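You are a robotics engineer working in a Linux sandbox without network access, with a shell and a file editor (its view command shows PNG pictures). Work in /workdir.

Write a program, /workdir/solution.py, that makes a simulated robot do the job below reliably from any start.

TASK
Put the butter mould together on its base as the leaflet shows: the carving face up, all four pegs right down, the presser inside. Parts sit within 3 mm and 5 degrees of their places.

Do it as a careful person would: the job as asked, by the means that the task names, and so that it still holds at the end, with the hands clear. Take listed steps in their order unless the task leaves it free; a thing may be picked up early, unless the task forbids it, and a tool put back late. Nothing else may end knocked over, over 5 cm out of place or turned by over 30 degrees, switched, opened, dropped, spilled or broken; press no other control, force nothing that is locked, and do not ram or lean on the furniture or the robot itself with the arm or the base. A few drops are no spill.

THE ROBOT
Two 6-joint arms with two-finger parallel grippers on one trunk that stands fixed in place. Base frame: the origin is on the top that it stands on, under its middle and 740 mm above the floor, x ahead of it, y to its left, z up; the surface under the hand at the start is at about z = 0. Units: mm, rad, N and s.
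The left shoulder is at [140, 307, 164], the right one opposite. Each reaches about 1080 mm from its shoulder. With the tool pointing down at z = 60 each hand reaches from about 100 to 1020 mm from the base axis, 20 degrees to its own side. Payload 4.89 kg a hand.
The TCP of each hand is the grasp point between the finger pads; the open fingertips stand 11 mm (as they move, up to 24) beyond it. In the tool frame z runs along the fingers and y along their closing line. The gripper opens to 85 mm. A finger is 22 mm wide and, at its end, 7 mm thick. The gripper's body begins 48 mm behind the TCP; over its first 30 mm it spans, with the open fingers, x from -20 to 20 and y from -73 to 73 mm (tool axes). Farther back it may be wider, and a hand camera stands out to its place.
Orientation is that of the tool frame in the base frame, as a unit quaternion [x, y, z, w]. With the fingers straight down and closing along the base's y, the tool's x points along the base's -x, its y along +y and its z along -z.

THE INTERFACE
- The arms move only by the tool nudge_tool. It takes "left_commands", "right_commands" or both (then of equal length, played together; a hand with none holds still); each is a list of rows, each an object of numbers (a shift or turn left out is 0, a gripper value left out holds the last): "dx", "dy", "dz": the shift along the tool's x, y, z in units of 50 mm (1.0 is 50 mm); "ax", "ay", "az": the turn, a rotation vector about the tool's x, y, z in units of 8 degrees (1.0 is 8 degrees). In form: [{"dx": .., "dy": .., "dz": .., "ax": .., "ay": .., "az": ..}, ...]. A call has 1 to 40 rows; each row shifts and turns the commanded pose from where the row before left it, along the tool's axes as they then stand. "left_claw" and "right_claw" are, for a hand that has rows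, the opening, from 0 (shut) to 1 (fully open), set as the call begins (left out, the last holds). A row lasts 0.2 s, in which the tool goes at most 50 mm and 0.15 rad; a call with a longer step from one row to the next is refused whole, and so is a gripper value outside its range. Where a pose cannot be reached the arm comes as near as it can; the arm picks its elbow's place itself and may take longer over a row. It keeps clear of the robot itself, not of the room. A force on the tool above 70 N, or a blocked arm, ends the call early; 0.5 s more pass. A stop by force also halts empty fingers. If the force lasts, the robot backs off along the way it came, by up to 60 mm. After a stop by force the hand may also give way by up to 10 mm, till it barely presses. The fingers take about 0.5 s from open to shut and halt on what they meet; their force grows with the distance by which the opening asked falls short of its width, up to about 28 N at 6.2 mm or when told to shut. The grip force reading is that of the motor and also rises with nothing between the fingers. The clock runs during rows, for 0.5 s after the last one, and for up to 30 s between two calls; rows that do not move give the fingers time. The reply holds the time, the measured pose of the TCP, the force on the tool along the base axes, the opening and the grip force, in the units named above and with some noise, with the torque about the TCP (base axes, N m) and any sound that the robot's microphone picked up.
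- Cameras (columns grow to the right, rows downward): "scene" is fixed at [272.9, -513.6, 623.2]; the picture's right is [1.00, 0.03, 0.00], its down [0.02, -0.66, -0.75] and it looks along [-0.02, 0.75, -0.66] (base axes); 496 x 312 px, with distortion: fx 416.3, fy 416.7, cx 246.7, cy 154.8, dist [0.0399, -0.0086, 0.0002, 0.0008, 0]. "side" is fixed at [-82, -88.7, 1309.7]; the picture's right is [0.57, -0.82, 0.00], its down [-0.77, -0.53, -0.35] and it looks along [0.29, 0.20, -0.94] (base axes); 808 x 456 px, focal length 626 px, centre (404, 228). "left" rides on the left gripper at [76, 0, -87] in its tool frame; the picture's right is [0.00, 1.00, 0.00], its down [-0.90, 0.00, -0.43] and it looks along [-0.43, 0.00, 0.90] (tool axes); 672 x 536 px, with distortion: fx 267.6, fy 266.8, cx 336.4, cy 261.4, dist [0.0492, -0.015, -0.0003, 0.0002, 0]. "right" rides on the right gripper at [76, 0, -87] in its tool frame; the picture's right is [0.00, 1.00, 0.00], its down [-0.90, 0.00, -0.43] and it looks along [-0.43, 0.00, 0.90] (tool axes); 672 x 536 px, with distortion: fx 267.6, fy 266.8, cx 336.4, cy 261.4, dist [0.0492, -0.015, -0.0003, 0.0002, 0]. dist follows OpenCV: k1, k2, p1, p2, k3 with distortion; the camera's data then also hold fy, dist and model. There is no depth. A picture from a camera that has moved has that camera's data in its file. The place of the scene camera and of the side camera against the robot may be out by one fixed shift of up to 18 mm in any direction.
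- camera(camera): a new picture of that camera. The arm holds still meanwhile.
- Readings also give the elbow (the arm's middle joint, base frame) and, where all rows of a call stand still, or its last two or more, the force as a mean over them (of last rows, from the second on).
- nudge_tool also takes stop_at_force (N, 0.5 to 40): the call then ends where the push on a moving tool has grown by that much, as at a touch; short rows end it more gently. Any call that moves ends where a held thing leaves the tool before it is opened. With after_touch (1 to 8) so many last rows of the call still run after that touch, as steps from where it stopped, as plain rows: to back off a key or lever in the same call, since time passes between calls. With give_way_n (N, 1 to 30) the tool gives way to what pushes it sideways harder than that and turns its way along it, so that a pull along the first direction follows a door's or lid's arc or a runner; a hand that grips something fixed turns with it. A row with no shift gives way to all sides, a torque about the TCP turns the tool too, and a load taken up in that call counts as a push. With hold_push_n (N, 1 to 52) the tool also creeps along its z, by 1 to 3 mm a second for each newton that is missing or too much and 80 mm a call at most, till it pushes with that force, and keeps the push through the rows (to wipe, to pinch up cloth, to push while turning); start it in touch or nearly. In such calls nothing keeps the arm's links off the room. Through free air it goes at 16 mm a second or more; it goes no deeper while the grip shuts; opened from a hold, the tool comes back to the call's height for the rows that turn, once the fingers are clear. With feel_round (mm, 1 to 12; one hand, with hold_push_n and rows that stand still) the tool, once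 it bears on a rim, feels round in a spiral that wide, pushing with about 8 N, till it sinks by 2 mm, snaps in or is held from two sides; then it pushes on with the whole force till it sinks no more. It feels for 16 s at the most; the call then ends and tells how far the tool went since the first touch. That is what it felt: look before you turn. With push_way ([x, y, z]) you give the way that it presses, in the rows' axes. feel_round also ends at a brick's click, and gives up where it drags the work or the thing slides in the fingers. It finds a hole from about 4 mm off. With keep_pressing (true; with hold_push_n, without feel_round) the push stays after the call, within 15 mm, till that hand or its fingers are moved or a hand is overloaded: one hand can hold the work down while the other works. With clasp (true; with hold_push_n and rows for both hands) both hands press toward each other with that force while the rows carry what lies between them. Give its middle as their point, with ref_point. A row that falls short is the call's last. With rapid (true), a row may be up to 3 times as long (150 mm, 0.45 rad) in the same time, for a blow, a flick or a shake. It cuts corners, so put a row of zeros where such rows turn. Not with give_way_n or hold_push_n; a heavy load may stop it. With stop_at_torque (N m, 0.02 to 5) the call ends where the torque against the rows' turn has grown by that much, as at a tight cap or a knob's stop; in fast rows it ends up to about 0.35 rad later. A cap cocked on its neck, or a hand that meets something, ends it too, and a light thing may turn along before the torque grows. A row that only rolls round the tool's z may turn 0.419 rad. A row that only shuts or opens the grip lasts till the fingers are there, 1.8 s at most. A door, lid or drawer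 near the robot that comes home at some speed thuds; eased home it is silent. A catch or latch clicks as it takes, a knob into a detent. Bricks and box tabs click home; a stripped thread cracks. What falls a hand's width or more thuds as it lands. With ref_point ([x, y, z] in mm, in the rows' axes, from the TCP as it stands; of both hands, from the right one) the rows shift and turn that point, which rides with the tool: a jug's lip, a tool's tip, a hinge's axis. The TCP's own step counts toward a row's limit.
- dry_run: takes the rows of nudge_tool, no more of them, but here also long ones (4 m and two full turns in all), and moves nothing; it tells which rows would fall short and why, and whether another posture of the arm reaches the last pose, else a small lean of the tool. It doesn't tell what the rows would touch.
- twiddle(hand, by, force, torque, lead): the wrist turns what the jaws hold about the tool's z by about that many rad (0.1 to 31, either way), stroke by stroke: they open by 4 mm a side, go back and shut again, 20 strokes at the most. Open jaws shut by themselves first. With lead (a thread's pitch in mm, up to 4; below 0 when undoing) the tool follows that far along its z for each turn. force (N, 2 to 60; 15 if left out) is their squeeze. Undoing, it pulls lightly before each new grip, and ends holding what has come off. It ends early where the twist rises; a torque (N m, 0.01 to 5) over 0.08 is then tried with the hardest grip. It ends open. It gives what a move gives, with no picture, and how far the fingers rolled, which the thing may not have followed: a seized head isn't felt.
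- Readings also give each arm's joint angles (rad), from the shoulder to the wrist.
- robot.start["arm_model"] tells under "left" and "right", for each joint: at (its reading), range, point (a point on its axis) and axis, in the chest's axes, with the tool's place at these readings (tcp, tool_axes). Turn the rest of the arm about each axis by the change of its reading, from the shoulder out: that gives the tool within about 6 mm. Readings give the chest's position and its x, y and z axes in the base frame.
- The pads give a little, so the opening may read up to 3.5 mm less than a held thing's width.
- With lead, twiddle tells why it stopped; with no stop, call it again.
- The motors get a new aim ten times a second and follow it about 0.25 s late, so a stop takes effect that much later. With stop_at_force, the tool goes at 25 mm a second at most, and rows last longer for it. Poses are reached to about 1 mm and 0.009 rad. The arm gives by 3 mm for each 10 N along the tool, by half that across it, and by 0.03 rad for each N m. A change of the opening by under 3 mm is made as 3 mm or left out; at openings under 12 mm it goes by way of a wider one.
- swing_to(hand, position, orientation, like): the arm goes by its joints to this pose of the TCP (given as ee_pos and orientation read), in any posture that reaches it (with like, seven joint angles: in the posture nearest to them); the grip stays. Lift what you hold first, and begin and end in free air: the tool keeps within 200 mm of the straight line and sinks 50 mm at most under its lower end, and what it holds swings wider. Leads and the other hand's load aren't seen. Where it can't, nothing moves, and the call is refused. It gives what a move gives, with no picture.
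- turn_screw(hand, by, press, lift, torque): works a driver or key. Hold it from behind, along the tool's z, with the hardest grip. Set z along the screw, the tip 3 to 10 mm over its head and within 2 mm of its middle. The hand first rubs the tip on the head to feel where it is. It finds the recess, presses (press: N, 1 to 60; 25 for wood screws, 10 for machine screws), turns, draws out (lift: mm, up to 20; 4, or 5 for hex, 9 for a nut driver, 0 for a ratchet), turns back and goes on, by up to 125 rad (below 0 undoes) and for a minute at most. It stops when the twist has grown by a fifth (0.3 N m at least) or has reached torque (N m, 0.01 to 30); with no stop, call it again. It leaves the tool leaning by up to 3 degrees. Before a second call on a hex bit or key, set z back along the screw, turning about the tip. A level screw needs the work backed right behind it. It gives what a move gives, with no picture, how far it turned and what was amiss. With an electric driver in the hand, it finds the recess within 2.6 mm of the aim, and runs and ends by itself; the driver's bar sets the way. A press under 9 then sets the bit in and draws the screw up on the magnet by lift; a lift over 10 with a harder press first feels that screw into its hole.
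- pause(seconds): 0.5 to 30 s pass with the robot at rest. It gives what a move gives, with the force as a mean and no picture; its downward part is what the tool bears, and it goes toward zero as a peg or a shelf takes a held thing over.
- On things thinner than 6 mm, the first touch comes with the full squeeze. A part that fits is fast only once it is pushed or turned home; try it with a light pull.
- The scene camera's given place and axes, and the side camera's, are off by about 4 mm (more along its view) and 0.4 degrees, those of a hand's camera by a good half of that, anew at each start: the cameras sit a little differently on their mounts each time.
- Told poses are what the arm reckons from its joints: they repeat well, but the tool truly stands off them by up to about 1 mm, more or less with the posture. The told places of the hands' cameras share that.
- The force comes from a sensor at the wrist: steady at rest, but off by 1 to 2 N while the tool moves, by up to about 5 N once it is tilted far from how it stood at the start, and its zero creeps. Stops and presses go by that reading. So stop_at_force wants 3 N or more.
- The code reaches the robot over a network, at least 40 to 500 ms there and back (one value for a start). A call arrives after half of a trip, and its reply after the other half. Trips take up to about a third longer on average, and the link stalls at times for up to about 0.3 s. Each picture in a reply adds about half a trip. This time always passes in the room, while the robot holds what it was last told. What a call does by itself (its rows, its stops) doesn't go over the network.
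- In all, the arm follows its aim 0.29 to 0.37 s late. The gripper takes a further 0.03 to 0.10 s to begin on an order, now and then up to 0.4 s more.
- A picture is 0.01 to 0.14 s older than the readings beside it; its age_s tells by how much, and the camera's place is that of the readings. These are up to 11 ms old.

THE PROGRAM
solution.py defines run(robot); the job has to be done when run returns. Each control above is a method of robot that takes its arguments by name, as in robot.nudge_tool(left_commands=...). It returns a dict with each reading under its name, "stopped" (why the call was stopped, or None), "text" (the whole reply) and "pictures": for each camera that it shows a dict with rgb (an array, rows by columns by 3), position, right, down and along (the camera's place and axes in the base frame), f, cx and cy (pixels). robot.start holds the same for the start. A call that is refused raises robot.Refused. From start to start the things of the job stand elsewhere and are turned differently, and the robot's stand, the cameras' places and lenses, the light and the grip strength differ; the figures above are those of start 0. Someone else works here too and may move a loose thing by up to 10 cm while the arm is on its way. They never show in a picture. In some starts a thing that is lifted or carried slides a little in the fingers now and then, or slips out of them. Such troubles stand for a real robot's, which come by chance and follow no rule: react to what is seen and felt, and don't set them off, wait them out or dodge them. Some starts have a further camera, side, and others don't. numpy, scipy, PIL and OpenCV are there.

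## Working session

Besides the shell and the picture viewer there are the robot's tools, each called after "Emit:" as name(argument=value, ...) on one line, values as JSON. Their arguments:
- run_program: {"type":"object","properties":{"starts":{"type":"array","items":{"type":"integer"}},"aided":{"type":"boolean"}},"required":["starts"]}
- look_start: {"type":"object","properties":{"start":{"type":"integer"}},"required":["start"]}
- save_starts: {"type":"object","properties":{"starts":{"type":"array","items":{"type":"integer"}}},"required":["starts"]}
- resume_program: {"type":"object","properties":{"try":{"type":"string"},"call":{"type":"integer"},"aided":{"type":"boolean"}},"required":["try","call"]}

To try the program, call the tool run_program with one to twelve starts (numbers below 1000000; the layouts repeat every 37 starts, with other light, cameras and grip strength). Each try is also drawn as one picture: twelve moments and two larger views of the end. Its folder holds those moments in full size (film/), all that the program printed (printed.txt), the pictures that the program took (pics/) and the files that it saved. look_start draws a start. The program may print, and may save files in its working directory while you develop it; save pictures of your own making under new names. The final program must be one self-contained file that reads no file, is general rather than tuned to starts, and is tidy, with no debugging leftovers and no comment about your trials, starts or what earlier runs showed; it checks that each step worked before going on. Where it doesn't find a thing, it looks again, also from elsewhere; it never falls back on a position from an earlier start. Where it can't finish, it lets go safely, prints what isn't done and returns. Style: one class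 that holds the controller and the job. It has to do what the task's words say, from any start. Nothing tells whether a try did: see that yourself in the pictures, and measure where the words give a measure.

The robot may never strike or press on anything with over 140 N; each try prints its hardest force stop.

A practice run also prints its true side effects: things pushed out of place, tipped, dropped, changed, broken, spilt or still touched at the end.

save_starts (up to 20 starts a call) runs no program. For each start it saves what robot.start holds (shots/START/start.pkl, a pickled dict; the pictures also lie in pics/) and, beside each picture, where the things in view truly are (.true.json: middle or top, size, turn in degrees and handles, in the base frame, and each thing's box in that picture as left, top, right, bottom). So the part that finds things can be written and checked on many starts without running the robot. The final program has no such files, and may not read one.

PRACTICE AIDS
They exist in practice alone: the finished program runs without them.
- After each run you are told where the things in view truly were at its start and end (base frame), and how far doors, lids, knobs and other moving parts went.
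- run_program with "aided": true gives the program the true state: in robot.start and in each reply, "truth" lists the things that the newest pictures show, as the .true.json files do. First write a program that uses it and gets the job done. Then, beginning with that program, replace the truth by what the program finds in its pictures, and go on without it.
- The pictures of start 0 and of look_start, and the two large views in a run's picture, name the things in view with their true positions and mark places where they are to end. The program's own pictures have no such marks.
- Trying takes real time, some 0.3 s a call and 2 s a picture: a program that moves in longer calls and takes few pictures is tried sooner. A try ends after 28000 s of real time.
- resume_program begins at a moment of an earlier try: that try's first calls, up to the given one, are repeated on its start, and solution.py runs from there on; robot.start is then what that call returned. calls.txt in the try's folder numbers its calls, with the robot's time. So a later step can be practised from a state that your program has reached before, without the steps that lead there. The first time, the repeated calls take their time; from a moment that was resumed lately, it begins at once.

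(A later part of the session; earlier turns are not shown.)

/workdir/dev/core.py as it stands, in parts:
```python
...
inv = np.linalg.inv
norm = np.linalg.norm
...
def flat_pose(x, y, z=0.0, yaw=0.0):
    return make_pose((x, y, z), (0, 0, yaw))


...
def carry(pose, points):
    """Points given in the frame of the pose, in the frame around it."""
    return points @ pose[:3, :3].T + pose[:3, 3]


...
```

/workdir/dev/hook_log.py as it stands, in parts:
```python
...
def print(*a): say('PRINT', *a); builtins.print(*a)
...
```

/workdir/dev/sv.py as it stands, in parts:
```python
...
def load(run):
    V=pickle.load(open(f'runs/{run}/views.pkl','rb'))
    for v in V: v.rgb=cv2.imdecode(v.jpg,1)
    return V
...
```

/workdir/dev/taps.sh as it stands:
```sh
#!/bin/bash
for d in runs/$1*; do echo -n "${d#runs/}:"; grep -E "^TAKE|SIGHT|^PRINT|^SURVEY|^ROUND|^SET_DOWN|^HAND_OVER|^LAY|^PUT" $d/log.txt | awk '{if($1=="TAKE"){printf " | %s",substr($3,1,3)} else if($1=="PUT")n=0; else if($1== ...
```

Emit:
run_program(starts=[2,7,15,22,23,27], aided=true)

```text
start 2: the program ran to its end; ended at 717 s after 308 calls; force stops 0; side effects: none; picture: runs/023_start2/film.png
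truly, at the start (base frame, mm): mould base middle [164.0, 2.0, 13.0], turned -101.0 degrees; carved plate middle [93.0, 287.0, 7.0], turned 170.0 degrees; end board middle [316.0, -2.0, 28.0], turned 147.0 degrees; side board middle [370.0, 94.0, 28.0], turned -170.0 degrees; end board middle [414.0, -166.0, 28.0], turned 96.0 degrees; side board middle [317.0, 238.0, 28.0], turned -115.0 degrees; corner peg middle [358.0, -129.0, 49.0], turned -95.0 degrees; corner peg middle [354.0, -178.0, 49.0], turned -95.0 degrees; corner peg middle [350.0, -228.0, 49.0], turned -95.0 degrees; corner peg middle [346.0, -278.0, 49.0], turned -95.0 degrees; butter presser middle [85.0, -247.0, 42.0], turned 13.0 degrees; buttermilk basin middle [600.0, -460.0, 43.0], turned -90.0 degrees; leaflet middle [592.0, 44.0, 133.0], turned -92.0 degrees; chicory canister middle [640.0, -780.0, 67.0], turned -82.0 degrees; cocoa canister middle [640.0, -905.0, 57.0], turned -96.0 degrees
truly, at the end (base frame, mm): mould base middle [163.0, 2.0, 13.0], turned -101.0 degrees; carved plate middle [163.0, 2.0, 25.0], turned -101.0 degrees; end board middle [175.0, 64.0, 50.0], turned 169.0 degrees; side board middle [200.0, -6.0, 50.0], turned -101.0 degrees; end board middle [151.0, -60.0, 50.0], turned -12.0 degrees; side board middle [126.0, 9.0, 50.0], turned -101.0 degrees; corner peg middle [114.0, -53.0, 53.0], turned -161.0 degrees; corner peg middle [188.0, -68.0, 53.0], turned 139.0 degrees; corner peg middle [212.0, 56.0, 53.0], turned -101.0 degrees; corner peg middle [137.0, 71.0, 53.0], turned -101.0 degrees; butter presser middle [163.0, 2.0, 74.0], turned 79.0 degrees
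the presser isn't where it was
The mould is put together.

start 7: the program ran to its end; ended at 950 s after 410 calls; force stops 0; side effects: none; picture: runs/023_start7/film.png
truly, at the start (base frame, mm): mould base middle [298.0, 0.0, 13.0], turned -91.0 degrees; carved plate middle [89.0, 217.0, 7.0], turned 111.0 degrees; end board middle [84.0, -125.0, 28.0], turned 2.0 degrees; side board middle [327.0, 225.0, 28.0], turned -94.0 degrees; end board middle [139.0, 28.0, 28.0], turned -107.0 degrees; side board middle [480.0, 148.0, 28.0], turned 104.0 degrees; corner peg middle [360.0, -167.0, 49.0], turned -78.0 degrees; corner peg middle [371.0, -216.0, 49.0], turned -78.0 degrees; corner peg middle [382.0, -265.0, 49.0], turned -78.0 degrees; corner peg middle [392.0, -314.0, 49.0], turned -78.0 degrees; butter presser middle [200.0, -404.0, 42.0], turned -106.0 degrees; leaflet middle [660.0, 89.0, 133.0], turned -89.0 degrees; peg block middle [376.0, -240.0, 18.0], turned -78.0 degrees; buttermilk basin middle [650.0, -510.0, 43.0], turned -90.0 degrees; chicory canister middle [690.0, -830.0, 67.0], turned -82.0 degrees
truly, at the end (base frame, mm): mould base middle [299.0, 0.0, 13.0], turned -91.0 degrees; carved plate middle [299.0, 0.0, 25.0], turned 89.0 degrees; end board middle [298.0, -63.0, 50.0], turned -1.0 degrees; side board middle [261.0, 1.0, 50.0], turned -91.0 degrees; end board middle [300.0, 63.0, 50.0], turned 179.0 degrees; side board middle [337.0, 0.0, 50.0], turned 89.0 degrees; corner peg middle [260.0, -62.0, 53.0], turned 163.0 degrees; corner peg middle [336.0, -63.0, 53.0], turned 40.0 degrees; corner peg middle [262.0, 64.0, 53.0], turned 30.0 degrees; corner peg middle [337.0, 63.0, 53.0], turned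 -32.0 degrees; butter presser middle [298.0, 0.0, 74.0], turned 89.0 degrees
the plate slipped out of the right hand
the end board isn't seen to sit right
the presser isn't where it was
The mould is put together.

start 15: the program ran to its end; ended at 804 s after 365 calls; force stops 0; side effects: none; picture: runs/023_start15/film.png
truly, at the start (base frame, mm): mould base middle [188.0, -32.0, 13.0], turned -176.0 degrees; carved plate middle [169.0, 254.0, 7.0], turned 117.0 degrees; end board middle [405.0, -381.0, 28.0], turned -26.0 degrees; side board middle [293.0, 94.0, 28.0], turned -20.0 degrees; end board middle [445.0, -87.0, 28.0], turned 134.0 degrees; side board middle [336.0, 188.0, 28.0], turned -170.0 degrees; corner peg middle [282.0, -182.0, 49.0], turned -79.0 degrees; corner peg middle [291.0, -231.0, 49.0], turned -79.0 degrees; corner peg middle [300.0, -281.0, 49.0], turned -79.0 degrees; corner peg middle [310.0, -330.0, 49.0], turned -79.0 degrees; butter presser middle [230.0, -436.0, 42.0], turned 136.0 degrees; leaflet middle [612.0, -89.0, 133.0], turned -86.0 degrees; buttermilk basin middle [650.0, -510.0, 43.0], turned -90.0 degrees; peg block middle [296.0, -256.0, 18.0], turned -79.0 degrees
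truly, at the end (base frame, mm): mould base middle [188.0, -33.0, 13.0], turned -175.0 degrees; carved plate middle [188.0, -32.0, 25.0], turned -175.0 degrees; end board middle [125.0, -39.0, 50.0], turned 94.0 degrees; side board middle [185.0, 5.0, 50.0], turned 5.0 degrees; end board middle [251.0, -27.0, 50.0], turned 95.0 degrees; side board middle [191.0, -71.0, 50.0], turned -175.0 degrees; corner peg middle [128.0, -76.0, 53.0], turned -71.0 degrees; corner peg middle [248.0, 11.0, 53.0], turned -83.0 degrees; corner peg middle [254.0, -65.0, 53.0], turned -53.0 degrees; corner peg middle [122.0, -1.0, 53.0], turned -55.0 degrees; butter presser middle [188.0, -34.0, 74.0], turned 5.0 degrees
the plate isn't where it was
The mould is put together.

start 22: the program ran to its end; ended at 673 s after 316 calls; force stops 0; side effects: none; picture: runs/023_start22/film.png
truly, at the start (base frame, mm): mould base middle [299.0, 71.0, 13.0], turned -87.0 degrees; carved plate middle [112.0, 17.0, 7.0], turned -108.0 degrees; end board middle [341.0, -121.0, 28.0], turned -101.0 degrees; side board middle [135.0, 251.0, 28.0], turned -97.0 degrees; end board middle [459.0, 49.0, 28.0], turned 22.0 degrees; side board middle [428.0, 236.0, 28.0], turned 69.0 degrees; corner peg middle [452.0, -39.0, 49.0], turned -101.0 degrees; corner peg middle [443.0, -88.0, 49.0], turned -101.0 degrees; corner peg middle [433.0, -137.0, 49.0], turned -101.0 degrees; corner peg middle [423.0, -186.0, 49.0], turned -101.0 degrees; butter presser middle [206.0, -365.0, 42.0], turned 5.0 degrees; leaflet middle [659.0, 65.0, 133.0], turned -88.0 degrees; buttermilk basin middle [650.0, -410.0, 43.0], turned -90.0 degrees; peg block middle [438.0, -113.0, 18.0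], turned -101.0 degrees; chicory canister middle [690.0, -730.0, 67.0], turned -82.0 degrees
truly, at the end (base frame, mm): mould base middle [299.0, 71.0, 13.0], turned -86.0 degrees; carved plate middle [299.0, 70.0, 25.0], turned -86.0 degrees; end board middle [294.0, 133.0, 50.0], turned -177.0 degrees; side board middle [260.0, 68.0, 50.0], turned -86.0 degrees; end board middle [302.0, 8.0, 50.0], turned 4.0 degrees; side board middle [336.0, 73.0, 50.0], turned 94.0 degrees; corner peg middle [265.0, 5.0, 53.0], turned -88.0 degrees; corner peg middle [340.0, 10.0, 53.0], turned -176.0 degrees; corner peg middle [332.0, 136.0, 53.0], turned -178.0 degrees; corner peg middle [256.0, 131.0, 53.0], turned 3.0 degrees; butter presser middle [298.0, 71.0, 74.0], turned 93.0 degrees
The mould is put together.

start 23: the program ran to its end; ended at 1207 s after 508 calls; force stops 0; side effects: none; picture: runs/023_start23/film.png
truly, at the start (base frame, mm): mould base middle [342.0, 94.0, 13.0], turned 168.0 degrees; carved plate middle [142.0, 29.0, 7.0], turned 163.0 degrees; end board middle [300.0, -34.0, 28.0], turned 9.0 degrees; side board middle [144.0, 293.0, 28.0], turned 43.0 degrees; end board middle [483.0, -195.0, 28.0], turned 105.0 degrees; side board middle [273.0, 435.0, 28.0], turned -7.0 degrees; corner peg middle [407.0, -52.0, 49.0], turned -96.0 degrees; corner peg middle [401.0, -102.0, 49.0], turned -96.0 degrees; corner peg middle [396.0, -151.0, 49.0], turned -96.0 degrees; corner peg middle [391.0, -201.0, 49.0], turned -96.0 degrees; butter presser middle [213.0, -332.0, 42.0], turned 176.0 degrees; buttermilk basin middle [650.0, -410.0, 43.0], turned -90.0 degrees; leaflet middle [641.0, 164.0, 133.0], turned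 -86.0 degrees; chicory canister middle [690.0, -730.0, 67.0], turned -82.0 degrees; peg block middle [399.0, -126.0, 18.0], turned -96.0 degrees
truly, at the end (base frame, mm): mould base middle [342.0, 98.0, 13.0], turned 166.0 degrees; carved plate middle [342.0, 99.0, 25.0], turned 166.0 degrees; end board middle [387.0, 91.0, 40.0], turned 78.0 degrees; side board middle [289.0, 312.0, 28.0], turned 167.0 degrees; end board middle [280.0, 114.0, 50.0], turned 77.0 degrees; side board middle [273.0, 435.0, 28.0], turned -7.0 degrees; corner peg middle [407.0, -52.0, 49.0], turned -96.0 degrees; corner peg middle [401.0, -102.0, 49.0], turned -96.0 degrees; corner peg middle [396.0, -151.0, 49.0], turned -96.0 degrees; corner peg middle [391.0, -201.0, 49.0], turned -96.0 degrees; butter presser middle [213.0, -332.0, 42.0], turned 176.0 degrees
the side board doesn't go into its place
the side board doesn't go into its place
the side board doesn't go into its place
the side board doesn't go into its place
the side board doesn't go into its place
the side board doesn't go into its place
the side board doesn't go into its place
the side board had to be put down
Not in place: side board, peg, presser

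start 27: the program ran to its end; ended at 861 s after 338 calls; force stops 0; side effects: none; picture: runs/023_start27/film.png
truly, at the start (base frame, mm): mould base middle [228.0, 108.0, 13.0], turned -68.0 degrees; carved plate middle [168.0, 303.0, 7.0], turned -141.0 degrees; end board middle [417.0, 157.0, 28.0], turned 115.0 degrees; side board middle [318.0, 291.0, 28.0], turned 35.0 degrees; end board middle [167.0, -72.0, 28.0], turned -158.0 degrees; side board middle [279.0, 518.0, 28.0], turned -25.0 degrees; corner peg middle [435.0, 25.0, 49.0], turned -96.0 degrees; corner peg middle [430.0, -24.0, 49.0], turned -96.0 degrees; corner peg middle [424.0, -74.0, 49.0], turned -96.0 degrees; corner peg middle [419.0, -124.0, 49.0], turned -96.0 degrees; butter presser middle [182.0, -197.0, 42.0], turned 0.0 degrees; leaflet middle [630.0, 130.0, 133.0], turned -87.0 degrees; buttermilk basin middle [650.0, -310.0, 43.0], turned -90.0 degrees; peg block middle [427.0, -49.0, 18.0], turned -96.0 degrees
truly, at the end (base frame, mm): mould base middle [230.0, 107.0, 13.0], turned -68.0 degrees; carved plate middle [230.0, 107.0, 25.0], turned 112.0 degrees; end board middle [206.0, 166.0, 50.0], turned 22.0 degrees; side board middle [265.0, 121.0, 50.0], turned -68.0 degrees; end board middle [254.0, 49.0, 50.0], turned -158.0 degrees; side board middle [195.0, 92.0, 50.0], turned -68.0 degrees; corner peg middle [289.0, 63.0, 53.0], turned -73.0 degrees; corner peg middle [241.0, 180.0, 53.0], turned -35.0 degrees; corner peg middle [219.0, 34.0, 53.0], turned -102.0 degrees; corner peg middle [171.0, 151.0, 53.0], turned 56.0 degrees; butter presser middle [230.0, 107.0, 74.0], turned 112.0 degrees
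The mould is put together.
```

```bash
cd /workdir && dev/taps.sh 023 | cut -c1-420; L=runs/023_start23/log.txt; n=$(grep -n "^TAKE.*end board" $L | tail -1 | cut -d: -f1); tail -n +$n $L | grep -v "TRAVEL" | cut -c1-170 | head -110
```

```text
023_start15: SURVEY | pla [ the plate isn't where it was] ROUND SURVEY | pla 0.1 | end 0.4 | end 0.5 | sid -0.6 | sid 27.8 12.7 12.0 -0.1 | peg 0.5 | peg 65.3 64.6 0.4 | peg 0.3 | peg 0.4 | pre -0.3 ROUND [ The mould is put together.]
023_start2: SURVEY | pla 0.8 | end -0.3 | end 1.0 | sid -0.1 | sid 0.8 | peg -0.3 | peg -0.3 | peg -0.5 | peg -0.6 | pre [ the presser isn't where it was] ROUND | pre -1.2 ROUND [ The mould is put together.]
023_start22: SURVEY | pla 0.4 | end 4.5 4.9 7.1 0.4 | end 0.1 | sid -0.2 | sid 0.9 | peg 0.0 | peg -0.6 | peg -0.0 | peg -0.0 | pre 2.2 ROUND [ The mould is put together.]
023_start23: SURVEY | pla 0.3 | end 0.8 | end 0.4 | sid 25.2 30.5 26.1 34.4 28.4 28.6 25.1 26.6 [ the side board doesn't go into its place] ROUND 28.0 27.0 27.2 26.6 33.5 27.3 34.9 27.5 [ the side board doesn't go into its place] ROUND 24.4 24.4 24.3 27.1 24.7 24.8 24.8 25.0 [ the side board doesn't go into its place] ROUND 14.3 14.4 14.2 14.4 14.2 14.1 14.6 14.0 [ the side board doesn't go into its place] ROUND 16.5
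023_start27: SURVEY | pla SET_DOWN | pla 0.7 | end 7.9 4.4 4.1 0.1 | end 0.3 | sid -0.0 | sid 0.4 | peg 0.0 | peg -0.2 | peg 0.5 | peg -2.8 | pre 3.5 0.8 ROUND [ The mould is put together.]
023_start7: SURVEY | pla [ the plate slipped out of the right hand] ROUND SURVEY | pla 0.6 | end 0.1 [ the end board isn't seen to sit right] ROUND SURVEY | end 1.4 | sid -0.1 | sid 1.4 | peg 1.2 | peg 0.5 | peg 1.6 | peg [ the presser isn't where it was] ROUND | peg -0.4 | pre -0.3 ROUND [ The mould is put together.]
TAKE left end board w16 c0.0 tilt0
  #83 t203.5 l rows11  pos [ 482.1 -196.   143.1] F [-0.2  0.3  0.1] w 22.8 g 0 
  #84 t205.1 l rows4 {'left_cl': 0.31} pos [ 482.2 -196.   143. ] F [-0.1  0.1  0. ] w 25.9 g 0 
  #85 look v26
    fit v26 peg block a0.80 n158 at [ 399.15 -126.66    0.64] step [ 0.35  0.59 -0.07 -0.02  0.   -0.01]
    fit v26 end board a0.93 n125 at [ 483.04 -195.12    1.29] step [ 0.39  0.22  0.19 -0.   -0.01 -0.12]
  #86 t207.2 l rows5  pos [ 482.2 -196.    94.2] F [-0.1  0.2  0.7] w 25.9 g 0 
  #87 look v27
    fit v27 end board a0.96 n128 at [ 483.08 -194.88    0.97] step [ 0.22 -0.1  -0.32  0.01 -0.01  0.06]
  #88 t208.9 l rows3  pos [ 482.2 -196.1   88.1] F [-0.1  0.1  0.3] w 25.9 g 0 
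  #89 t212.3 l rows13 {'stop_at': 5.0} pos [ 482.4 -195.4   58. ] F [-0.1 -0.6  0.8] w 25.9 g 0 
  #90 t214.1 l rows4 {'left_cl': 0.0} pos [ 482.4 -195.4   58. ] F [-0.7 -0.4  0.7] w 16.1 g 32 
  #91 look v28
    fit v28 end board a0.87 n104 at [ 482.49 -195.08    1.2 ] step [-0.02  0.08 -0.06  0.18 -0.04 -0.08]
  #92 t217.8 l rows13  pos [ 482.3 -196.1  177.7] F [-0.2 -0.4 -0.6] w 16.1 g 32 
PUT left
  #93 t221.4 l rows14  pos [279.4 107.8 176.9] F [ 0.2 -0.3 -0.4] w 16.1 g 33 
  #94 look v29
    fit v29 end board a0.65 n103 at [279.41 107.71 119.75] step [-0.39 -0.22 -0.32 -0.06 -0.02 -0.02]
    RIVAL end board a0.65->0.80 n102 [ 0.4   0.14 -2.99  0.04  0.03 -0.  ]
    fit v29 base a0.95 n328 at [341.18  93.87   0.81] step [ 0.13  0.18  0.07 -0.07 -0.03  0.19]
    SIGHT end board h 94.3 [ 1.46 -0.09 94.24  0.35  0.03 -0.2 ]
  #95 t224.1 l rows7  pos [278.7 106.2 109.4] F [ 0.1 -0.6  0.1] w 16.1 g 32 
  #96 look v30
    fit v30 end board a0.83 n102 at [279.12 106.44  49.01] step [ 0.05  0.03 -0.04  0.   -0.02 -0.03]
    fit v30 base a0.85 n262 at [341.32  93.9    0.64] step [-0.13 -0.06 -0.16  0.03 -0.01 -0.12]
    SIGHT end board h 26.7 [-0.63  0.24 26.65  0.04  0.06 -0.1 ]
  #97 t226.3 l rows5 {'stop_at': 5.0} pos [276.1 105.4  97.2] F [-0.2 -0.2 -0.2] w 16.1 g 33 
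  #98 t228.6 l rows8 {'stop_at': 5.0} pos [276.2 105.4  90.3] F [-0.2 -0.6  0. ] w 16.1 g 33 
  #99 t230.0 l rows3 {'stop_at': 5.0} pos [278.6 105.1  90.1] F [-0.2 -0.5  0. ] w 16.1 g 32 
  #100 t234.6 l rows19 {'stop_at': 5.0} pos [279.1 108.2  88.1] F [-0.3 -0.1 -0.3] w 16.1 g 32 
  #101 t236.0 l rows3 {'stop_at': 5.0} pos [279.8 111.5  88.2] F [-1.1 -2.6  0.2] w 16.1 g 32 
  #102 t240.6 l rows19 {'stop_at': 5.0} pos [279.4 107.8  84.8] F [ 0.  -0.2 -0.5] w 16.1 g 33 
  #103 t242.5 l rows6 {'stop_at': 5.0} pos [279.  107.2  82.9] F [0.3 0.2 0.8] w 16.1 g 33 in row 6 (left hand): the force on the tool changed by as much
  #104 look v31
    fit v31 end board a0.88 n94 at [279.47 107.41  22.64] step [ 0.07  0.01 -0.05 -0.04 -0.05 -0.01]
    fit v31 base a0.77 n221 at [341.36  94.32   0.55] step [ 0.05 -0.41 -0.09  0.06  0.01 -0.15]
    SIGHT end board h 0.4 [-0.26  0.17  0.37 -0.05  0.05  0.01]
  #105 t244.4 l rows3  pos [278.5 107.5  83. ] F [ 0.4 -0.5 -0.1] w 16.1 g 33 
  #106 t246.2 l rows4 {'left_cl': 0.27} pos [278.5 107.5  82.9] F [ 0.2 -0.1 -0.1] w 22.8 g 0 
  #107 t248.2 l rows6  pos [278.1 107.7 119.3] F [-0.5  0.1 -0.3] w 22.8 g 0 
  #108 look v32
    fit v32 base a0.85 n268 at [341.54  94.05   0.65] step [-0.23  0.23  0.09  0.08  0.02 -0.11]
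    fit v32 end board a0.91 n120 at [279.65 107.35  22.49] step [-0.2   0.2   0.14 -0.21 -0.32 -0.28]
    SEAT end board [0.5  0.42 0.38] True
  #109 t250.1 l rows4  pos [278.  107.7 144.4] F [ 0.1 -0.1  0. ] w 22.8 g 0 
FETCH side board
TAKE right side board w16 c5.0 tilt30
  #110 t263.0 l rows34  pos [104.5 586.7 695.9] F [-0.4  0.1  0.3] w 22.8 g 0 
  #111 t271.8 r rows40  pos [259.1 231.6 214.3] F [-0.7  0.9 -1.4] w 66.1 g 0 
  #112 t274.2 r rows8  pos [104.6 256.4 145.1] F [-1.5  1.  -0.4] w 66.1 g 0 
  #113 t276.0 r rows4 {'right_c': 0.31} pos [104.6 256.4 145. ] F [-1.1  0.9 -0.5] w 25.9 g 0 
  #114 look v33
    fit v33 side board a0.87 n172 at [273.98 436.43  -0.27] step [-0.2  -0.96 -0.04 -0.02  0.   -0.19]
    fit v33 side board a0.90 n154 at [144.38 292.93   0.2 ] step [ 0.01  0.24  0.15  0.   -0.01 -0.01]
  #115 t278.1 r rows5  pos [104.7 256.5  85.2] F [-1.7  1.4 -1. ] w 25.9 g 0 
  #116 look v34
    fit v34 side board a0.82 n154 at [144.48 293.01   0.09] step [ 0.12 -0.02 -0.11 -0.    0.    0.08]
  #117 t279.8 r rows3  pos [107.1 258.8  80.3] F [-0.9  1.1 -1. ] w 25.9 g 0 
  #118 t283.2 r rows13 {'stop_at': 5.0} pos [118.3 269.7  54.5] F [-1.4  0.9 -0.7] w 25.9 g 0 
  #119 t285.0 r rows4 {'right_c': 0.0} pos [118.3 269.7  54.5] F [-1.1  1.1 -0.9] w 16.1 g 33 
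  #120 look v35
    fit v35 side board a0.73 n132 at [143.48 293.57   0.42] step [-0.2   0.01  0.13 -0.06 -0.17 -0.27]
  #121 t288.7 r rows13  pos [116.9 269.1 174.8] F [-1.3  1.5 -2. ] w 16.1 g 32 
PUT right
  #122 t297.9 r rows40  pos [377.5  58.4 189.3] F [ 0.8 -0.4  1.9] w 16.1 g 33 
  #123 t299.5 r rows4  pos [366.   50.6 174.3] F [ 0.4 -0.7  1.7] w 16.1 g 32 
  #124 look v36
    fit v36 side board a0.67 n132 at [332.29  58.13 119.6 ] step [ 0.12 -0.09 -0.13  0.04 -0.05 -0.09]
    fit v36 base a0.95 n128 at [341.46  94.33   0.54] step [ 0.14 -0.26 -0.1   0.02 -0.01  0.11]
    SIGHT side board h 97.2 [ 0.76 -0.58 97.03 -0.4  -0.17 -0.12]
  #125 t301.9 r rows6  pos [365.9  50.8 124. ] F [ 0.6 -1.   1.7] w 16.1 g 32 
  #126 look v37
    fit v37 side board a0.74 n132 at [332.42  57.62  69.37] step [ 0.03  0.07 -0.05 -0.01 -0.02  0.07]
    fit v37 base a0.87 n148 at [341.28  94.28   0.49] step [ 0.17  0.09 -0.05  0.02 -0.03 -0.09]
    SIGHT side board h 47.1 [ 0.57 -0.21 46.83 -0.2   0.27  0.59]
  #127 t304.7 r rows8 {'stop_at': 5.0} pos [364.2  49.3 113.8] F [ 0.6 -0.9  1.9] w 16.1 g 33 
  #128 t307.1 r rows8 {'stop_at': 5.0} pos [364.2  49.4 106.9] F [ 0.5 -1.3  1.6] w 16.1 g 33 
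  #129 t308.5 r rows3 {'stop_at': 5.0} pos [362.1  49.5 106.5] F [ 1.2 -1.1  1.5] w 16.1 g 33 
  #130 t313.1 r rows19 {'stop_at': 5.0} pos [364.9  49.5 102.1] F [ 1.1 -0.1  2.2] w 16.1 g 33 in row 19 (right hand): the force on the tool changed by as mu
  #131 look v38
    fit v38 side board a0.70 n132 at [331.54  56.19  47.33] step [-0.03 -0.   -0.05  0.02  0.02  0.02]
    fit v38 base a0.85 n132 at [341.3   94.15   0.35] step [-0.04  0.12 -0.14  0.01 -0.01 -0.06]
    SIGHT side board h 25.2 [ 1.23  1.23 24.93  0.12  0.29  0.32]
  #132 t319.6 r rows26 {'stop_at': 5.0} pos [365.7  49.  108.9] F [ 0.4 -0.7  1.5] w 16.1 g 33 
  #133 t321.9 r rows8 {'stop_at': 5.0} pos [365.4  49.  103.3] F [ 0.2 -1.9  5.4] w 16.1 g 33 
  #134 t323.3 r rows3 {'stop_at': 5.0} pos [368.2  48.8 103.6] F [-0.5 -0.3  6.6] w 16.1 g 33 
  #135 t325.9 r rows19 {'stop_at': 5.0} pos [367.5  49.1 103.1] F [-0.2 -0.3  6.6] w 16.1 g 33 in row 9 (right hand): the force on the tool changed by as muc
  #136 look v39
    fit v39 side board a0.69 n132 at [331.35  56.55  50.16] step [-0.    0.    0.01  0.02 -0.02  0.01]
    fit v39 base a0.87 n129 at [341.38  94.1    0.4 ] step [-0.1   0.03  0.04  0.02 -0.    0.02]
    SIGHT side board h 30.5 [ 1.59  0.9  27.7  -0.05 -2.88  0.27]
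  #137 t333.2 r rows30 {'stop_at': 5.0} pos [365.1  49.9 113.3] F [ 0.3 -0.4  1.6] w 16.1 g 33 
  #138 t335.6 r rows8 {'stop_at': 5.0} pos [364.8  49.5 106.5] F [ 0.7 -0.9  1.4] w 16.1 g 32 
  #139 t337.0 r rows3 {'stop_at': 5.0} pos [362.4  50.1 106.2] F [ 1.6 -0.7  1.7] w 16.1 g 33 
  #140 t341.4 r rows19 {'stop_at': 5.0} pos [364.1  49.3 102.3] F [0.9 0.  3.1] w 16.1 g 32 in row 19 (right hand): the force on the tool changed by as mu
  #141 look v40
    fit v40 side board a0.68 n132 at [330.22  56.14  47.89] step [-0.02  0.   -0.03 -0.    0.   -0.01]
    fit v40 base a0.86 n128 at [341.58  94.2    0.29] step [-0.17 -0.14 -0.11 -0.01 -0.04  0.02]
    SIGHT side board h 26.1 [ 2.84  1.68 25.56 -0.   -0.6   0.29]
  #142 t348.2 r rows27 {'stop_at': 5.0} pos [367.3  48.7 108.8] F [ 0.8 -0.4  1.6] w 16.1 g 33 
  #143 t350.7 r rows8 {'stop_at': 5.0} pos [367.5  48.7 103.7] F [ 0.9 -0.7  3.6] w 16.1 g 33 in row 8 (right hand): the force on the tool changed by as muc
  #144 look v41
    fit v41 side board a0.72 n132 at [329.49  56.77  52.06] step [ 0.02 -0.    0.04  0.   -0.04 -0.02]
    fit v41 base a0.86 n127 at [341.24  94.25   0.35] step [ 0.35  0.03  0.07 -0.01 -0.    0.03]
    SIGHT side board h 34.4 [ 3.35  1.19 29.67 -0.17 -4.9   0.25]
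  #145 t359.4 r rows37 {'stop_at': 5.0} pos [365.3  49.6 113.8] F [ 0.4 -1.1  1.3] w 16.1 g 33 
  #146 t361.8 r rows8 {'stop_at': 5.0} pos [365.2  49.7 106.6] F [ 1.1 -0.5  1.3] w 16.1 g 32 
  #147 t363.2 r rows3 {'stop_at': 5.0} pos [362.9  50.2 106. ] F [ 0.8 -0.8  1.5] w 16.1 g 33 
  #148 t367.2 r rows19 {'stop_at': 5.0} pos [364.3  49.3 102.6] F [-0.1 -0.6  3.6] w 16.1 g 32 in row 17 (right hand): the force on the tool changed by as mu
```

```bash
cd /workdir && cat > dev/tr.py <<'E'
"""tr.py run name v..: truth in the base's own frame"""
import sys; sys.path[:0]=['.','dev']
from core import *
import pickle
np.set_printoptions(suppress=True,precision=1,linewidth=200)
V=pickle.load(open(f'runs/{sys.argv[1]}/views.pkl','rb'))
for n in sys.argv[3:]:
    v=V[int(n)]; b=[t for t in v.truth if t['name']=='mould base']
    B=flat_pose(*b[0]['centre'][:2],0,np.radians(b[0]['yaw'])) if b else np.eye(4)
    print(n,b and b[0]['centre'][:2],' | '.join(f"{t['name'][:5]} {carry(inv(B),np.array(t['centre']))} t{t['tilt']} z{t['foot_top_z']}" for t in v.truth if any(k in t['name'] for k in sys.argv[2].split(',')) and (not b or norm(carry(inv(B),np.array(t['centre']))[:2])<130)))
E
python dev/tr.py 023_start23 board 25 32 37 38 39 40 41 44 50 60 70 76 80 84; grep -n "refit end\|SEAT end" runs/023_start23/log.txt | head -30 | cut -c1-150;  python dev/sv.py 023_start23 37 38 -z 130,20,540,450,1.7
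```

```text
25 [341.0, 94.0] end b [-62.4   0.   50. ] t0 z[22.0, 77.0]
32 [341.0, 95.0] end b [-43.9  -0.1  40. ] t90 z[32.0, 48.0] | end b [63.3  0.2 50. ] t0 z[22.0, 77.0]
37 [341.0, 95.0] end b [-43.9  -0.1  40. ] t90 z[32.0, 48.0] | side  [ 1.1 38.1 97. ] t1 z[68.0, 125.0] | end b [63.3  0.2 50. ] t0 z[22.0, 77.0]
38 [341.0, 95.0] end b [-43.9  -0.1  40. ] t90 z[32.0, 48.0] | side  [ 1.9 39.2 75. ] t1 z[46.0, 103.0] | end b [64.3  0.4 50. ] t2 z[22.0, 77.0]
39 [341.0, 95.0] end b [-44.9  -0.3  40. ] t88 z[31.0, 49.0] | side  [ 0.9 39.  77. ] t2 z[47.0, 108.0] | end b [63.3  0.2 50. ] t0 z[22.0, 77.0]
40 [341.0, 95.0] end b [-43.9  -0.1  40. ] t90 z[32.0, 48.0] | side  [ 2.7 40.4 75. ] t0 z[48.0, 103.0] | end b [65.3  0.6 50. ] t5 z[22.0, 78.0]
41 [341.0, 95.0] end b [-43.9  -0.1  40. ] t90 z[32.0, 48.0] | side  [ 1.7 40.2 79. ] t4 z[46.0, 112.0] | end b [63.3  0.2 50. ] t0 z[22.0, 77.0]
44 [341.0, 95.0] end b [-44.9  -0.3  40. ] t90 z[32.0, 48.0] | side  [ 0.7 40.  74. ] t1 z[45.0, 103.0] | end b [63.3  0.2 50. ] t0 z[22.0, 77.0]
50 [341.0, 95.0] end b [-44.9  -0.3  40. ] t90 z[32.0, 48.0] | end b [63.3  0.2 50. ] t0 z[22.0, 77.0]
60 [341.0, 95.0] end b [-44.7  -1.3  40. ] t90 z[32.0, 48.0] | side  [ 1.3 37.1 80. ] t5 z[46.0, 114.0] | end b [63.6 -0.8 50. ] t0 z[22.0, 77.0]
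70 [341.0, 95.0] end b [-44.7  -1.3  40. ] t90 z[32.0, 48.0] | side  [ 1.7 40.2 74. ] t2 z[44.0, 103.0] | end b [63.6 -0.8 50. ] t0 z[22.0, 77.0]
76 [341.0, 95.0] end b [-44.7  -1.3  40. ] t90 z[32.0, 48.0] | side  [ 3.6 40.6 73. ] t3 z[42.0, 104.0] | end b [64.5 -0.6 50. ] t3 z[22.0, 78.0]
80 [341.0, 95.0] end b [-44.7  -1.3  40. ] t90 z[32.0, 48.0] | end b [63.6 -0.8 50. ] t0 z[22.0, 77.0]
84 [341.0, 95.0] end b [-44.7  -1.3  40. ] t90 z[32.0, 48.0] | side  [  1.3  37.1 141. ] t5 z[107.0, 175.0] | end b [63.6 -0.8 50. ] t0 z[22.0, 77.0]
155:    SEAT end board [0.54 0.1  0.43] True
204:    SEAT end board [0.5  0.42 0.38] True
343:    refit end board a0.22 n981 at [404.31  82.36  48.93] step [ 1.47 -2.66 -0.69 -3.81 -0.09  0.51]
344:    refit end board a0.71 n997 at [279.43 107.95  49.54] step [ 0.36  0.18 -0.37  0.09  0.06  0.1 ]
345:    SEAT end board [ 0.56 -0.    0.28] True
464:    refit end board a0.20 n1006 at [404.52  82.5   49.31] step [ 1.43  1.01 -0.5   4.2   0.39  1.21]
465:    refit end board a0.65 n1005 at [279.42 108.56  49.68] step [ 0.49  0.27 -0.02  0.26  0.17  0.5 ]
466:    SEAT end board [ 1.17 -0.15  0.17] True
599:    refit end board a0.20 n1013 at [404.31  82.85  48.4 ] step [ 1.84 -1.86 -1.25 -2.03  0.25  1.05]
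600:    refit end board a0.65 n1017 at [279.19 108.51  49.66] step [-0.03  0.02  0.07 -0.06 -0.11 -0.58]
601:    SEAT end board [ 1.13 -0.01  0.21] True
711:    refit end board a0.24 n973 at [404.15  82.93  48.22] step [ 1.79 -0.2  -1.46  0.9   0.42  1.34]
712:    refit end board a0.72 n981 at [279.46 108.57  49.78] step [ 0.05 -0.22  0.18 -0.11  0.11 -0.01]
713:    SEAT end board [1.03 0.08 0.09] True
824:    refit end board a0.21 n1017 at [404.66  83.24  48.77] step [ 2.31 -1.37 -1.08 -0.21  0.38  1.56]
825:    refit end board a0.63 n1022 at [279.23 108.74  49.72] step [ 0.06  0.03 -0.12 -0.04 -0.04  0.43]
826:    SEAT end board [1.01 0.01 0.15] True
940:    refit end board a0.18 n978 at [404.57  82.72  46.86] step [ 1.92 -2.39 -2.89 -2.85 -0.22  0.65]
941:    refit end board a0.68 n1006 at [279.49 108.74  49.85] step [ 0.07  0.09  0.05  0.14  0.05 -0.3 ]
942:    SEAT end board [1.11 0.02 0.11] True
```

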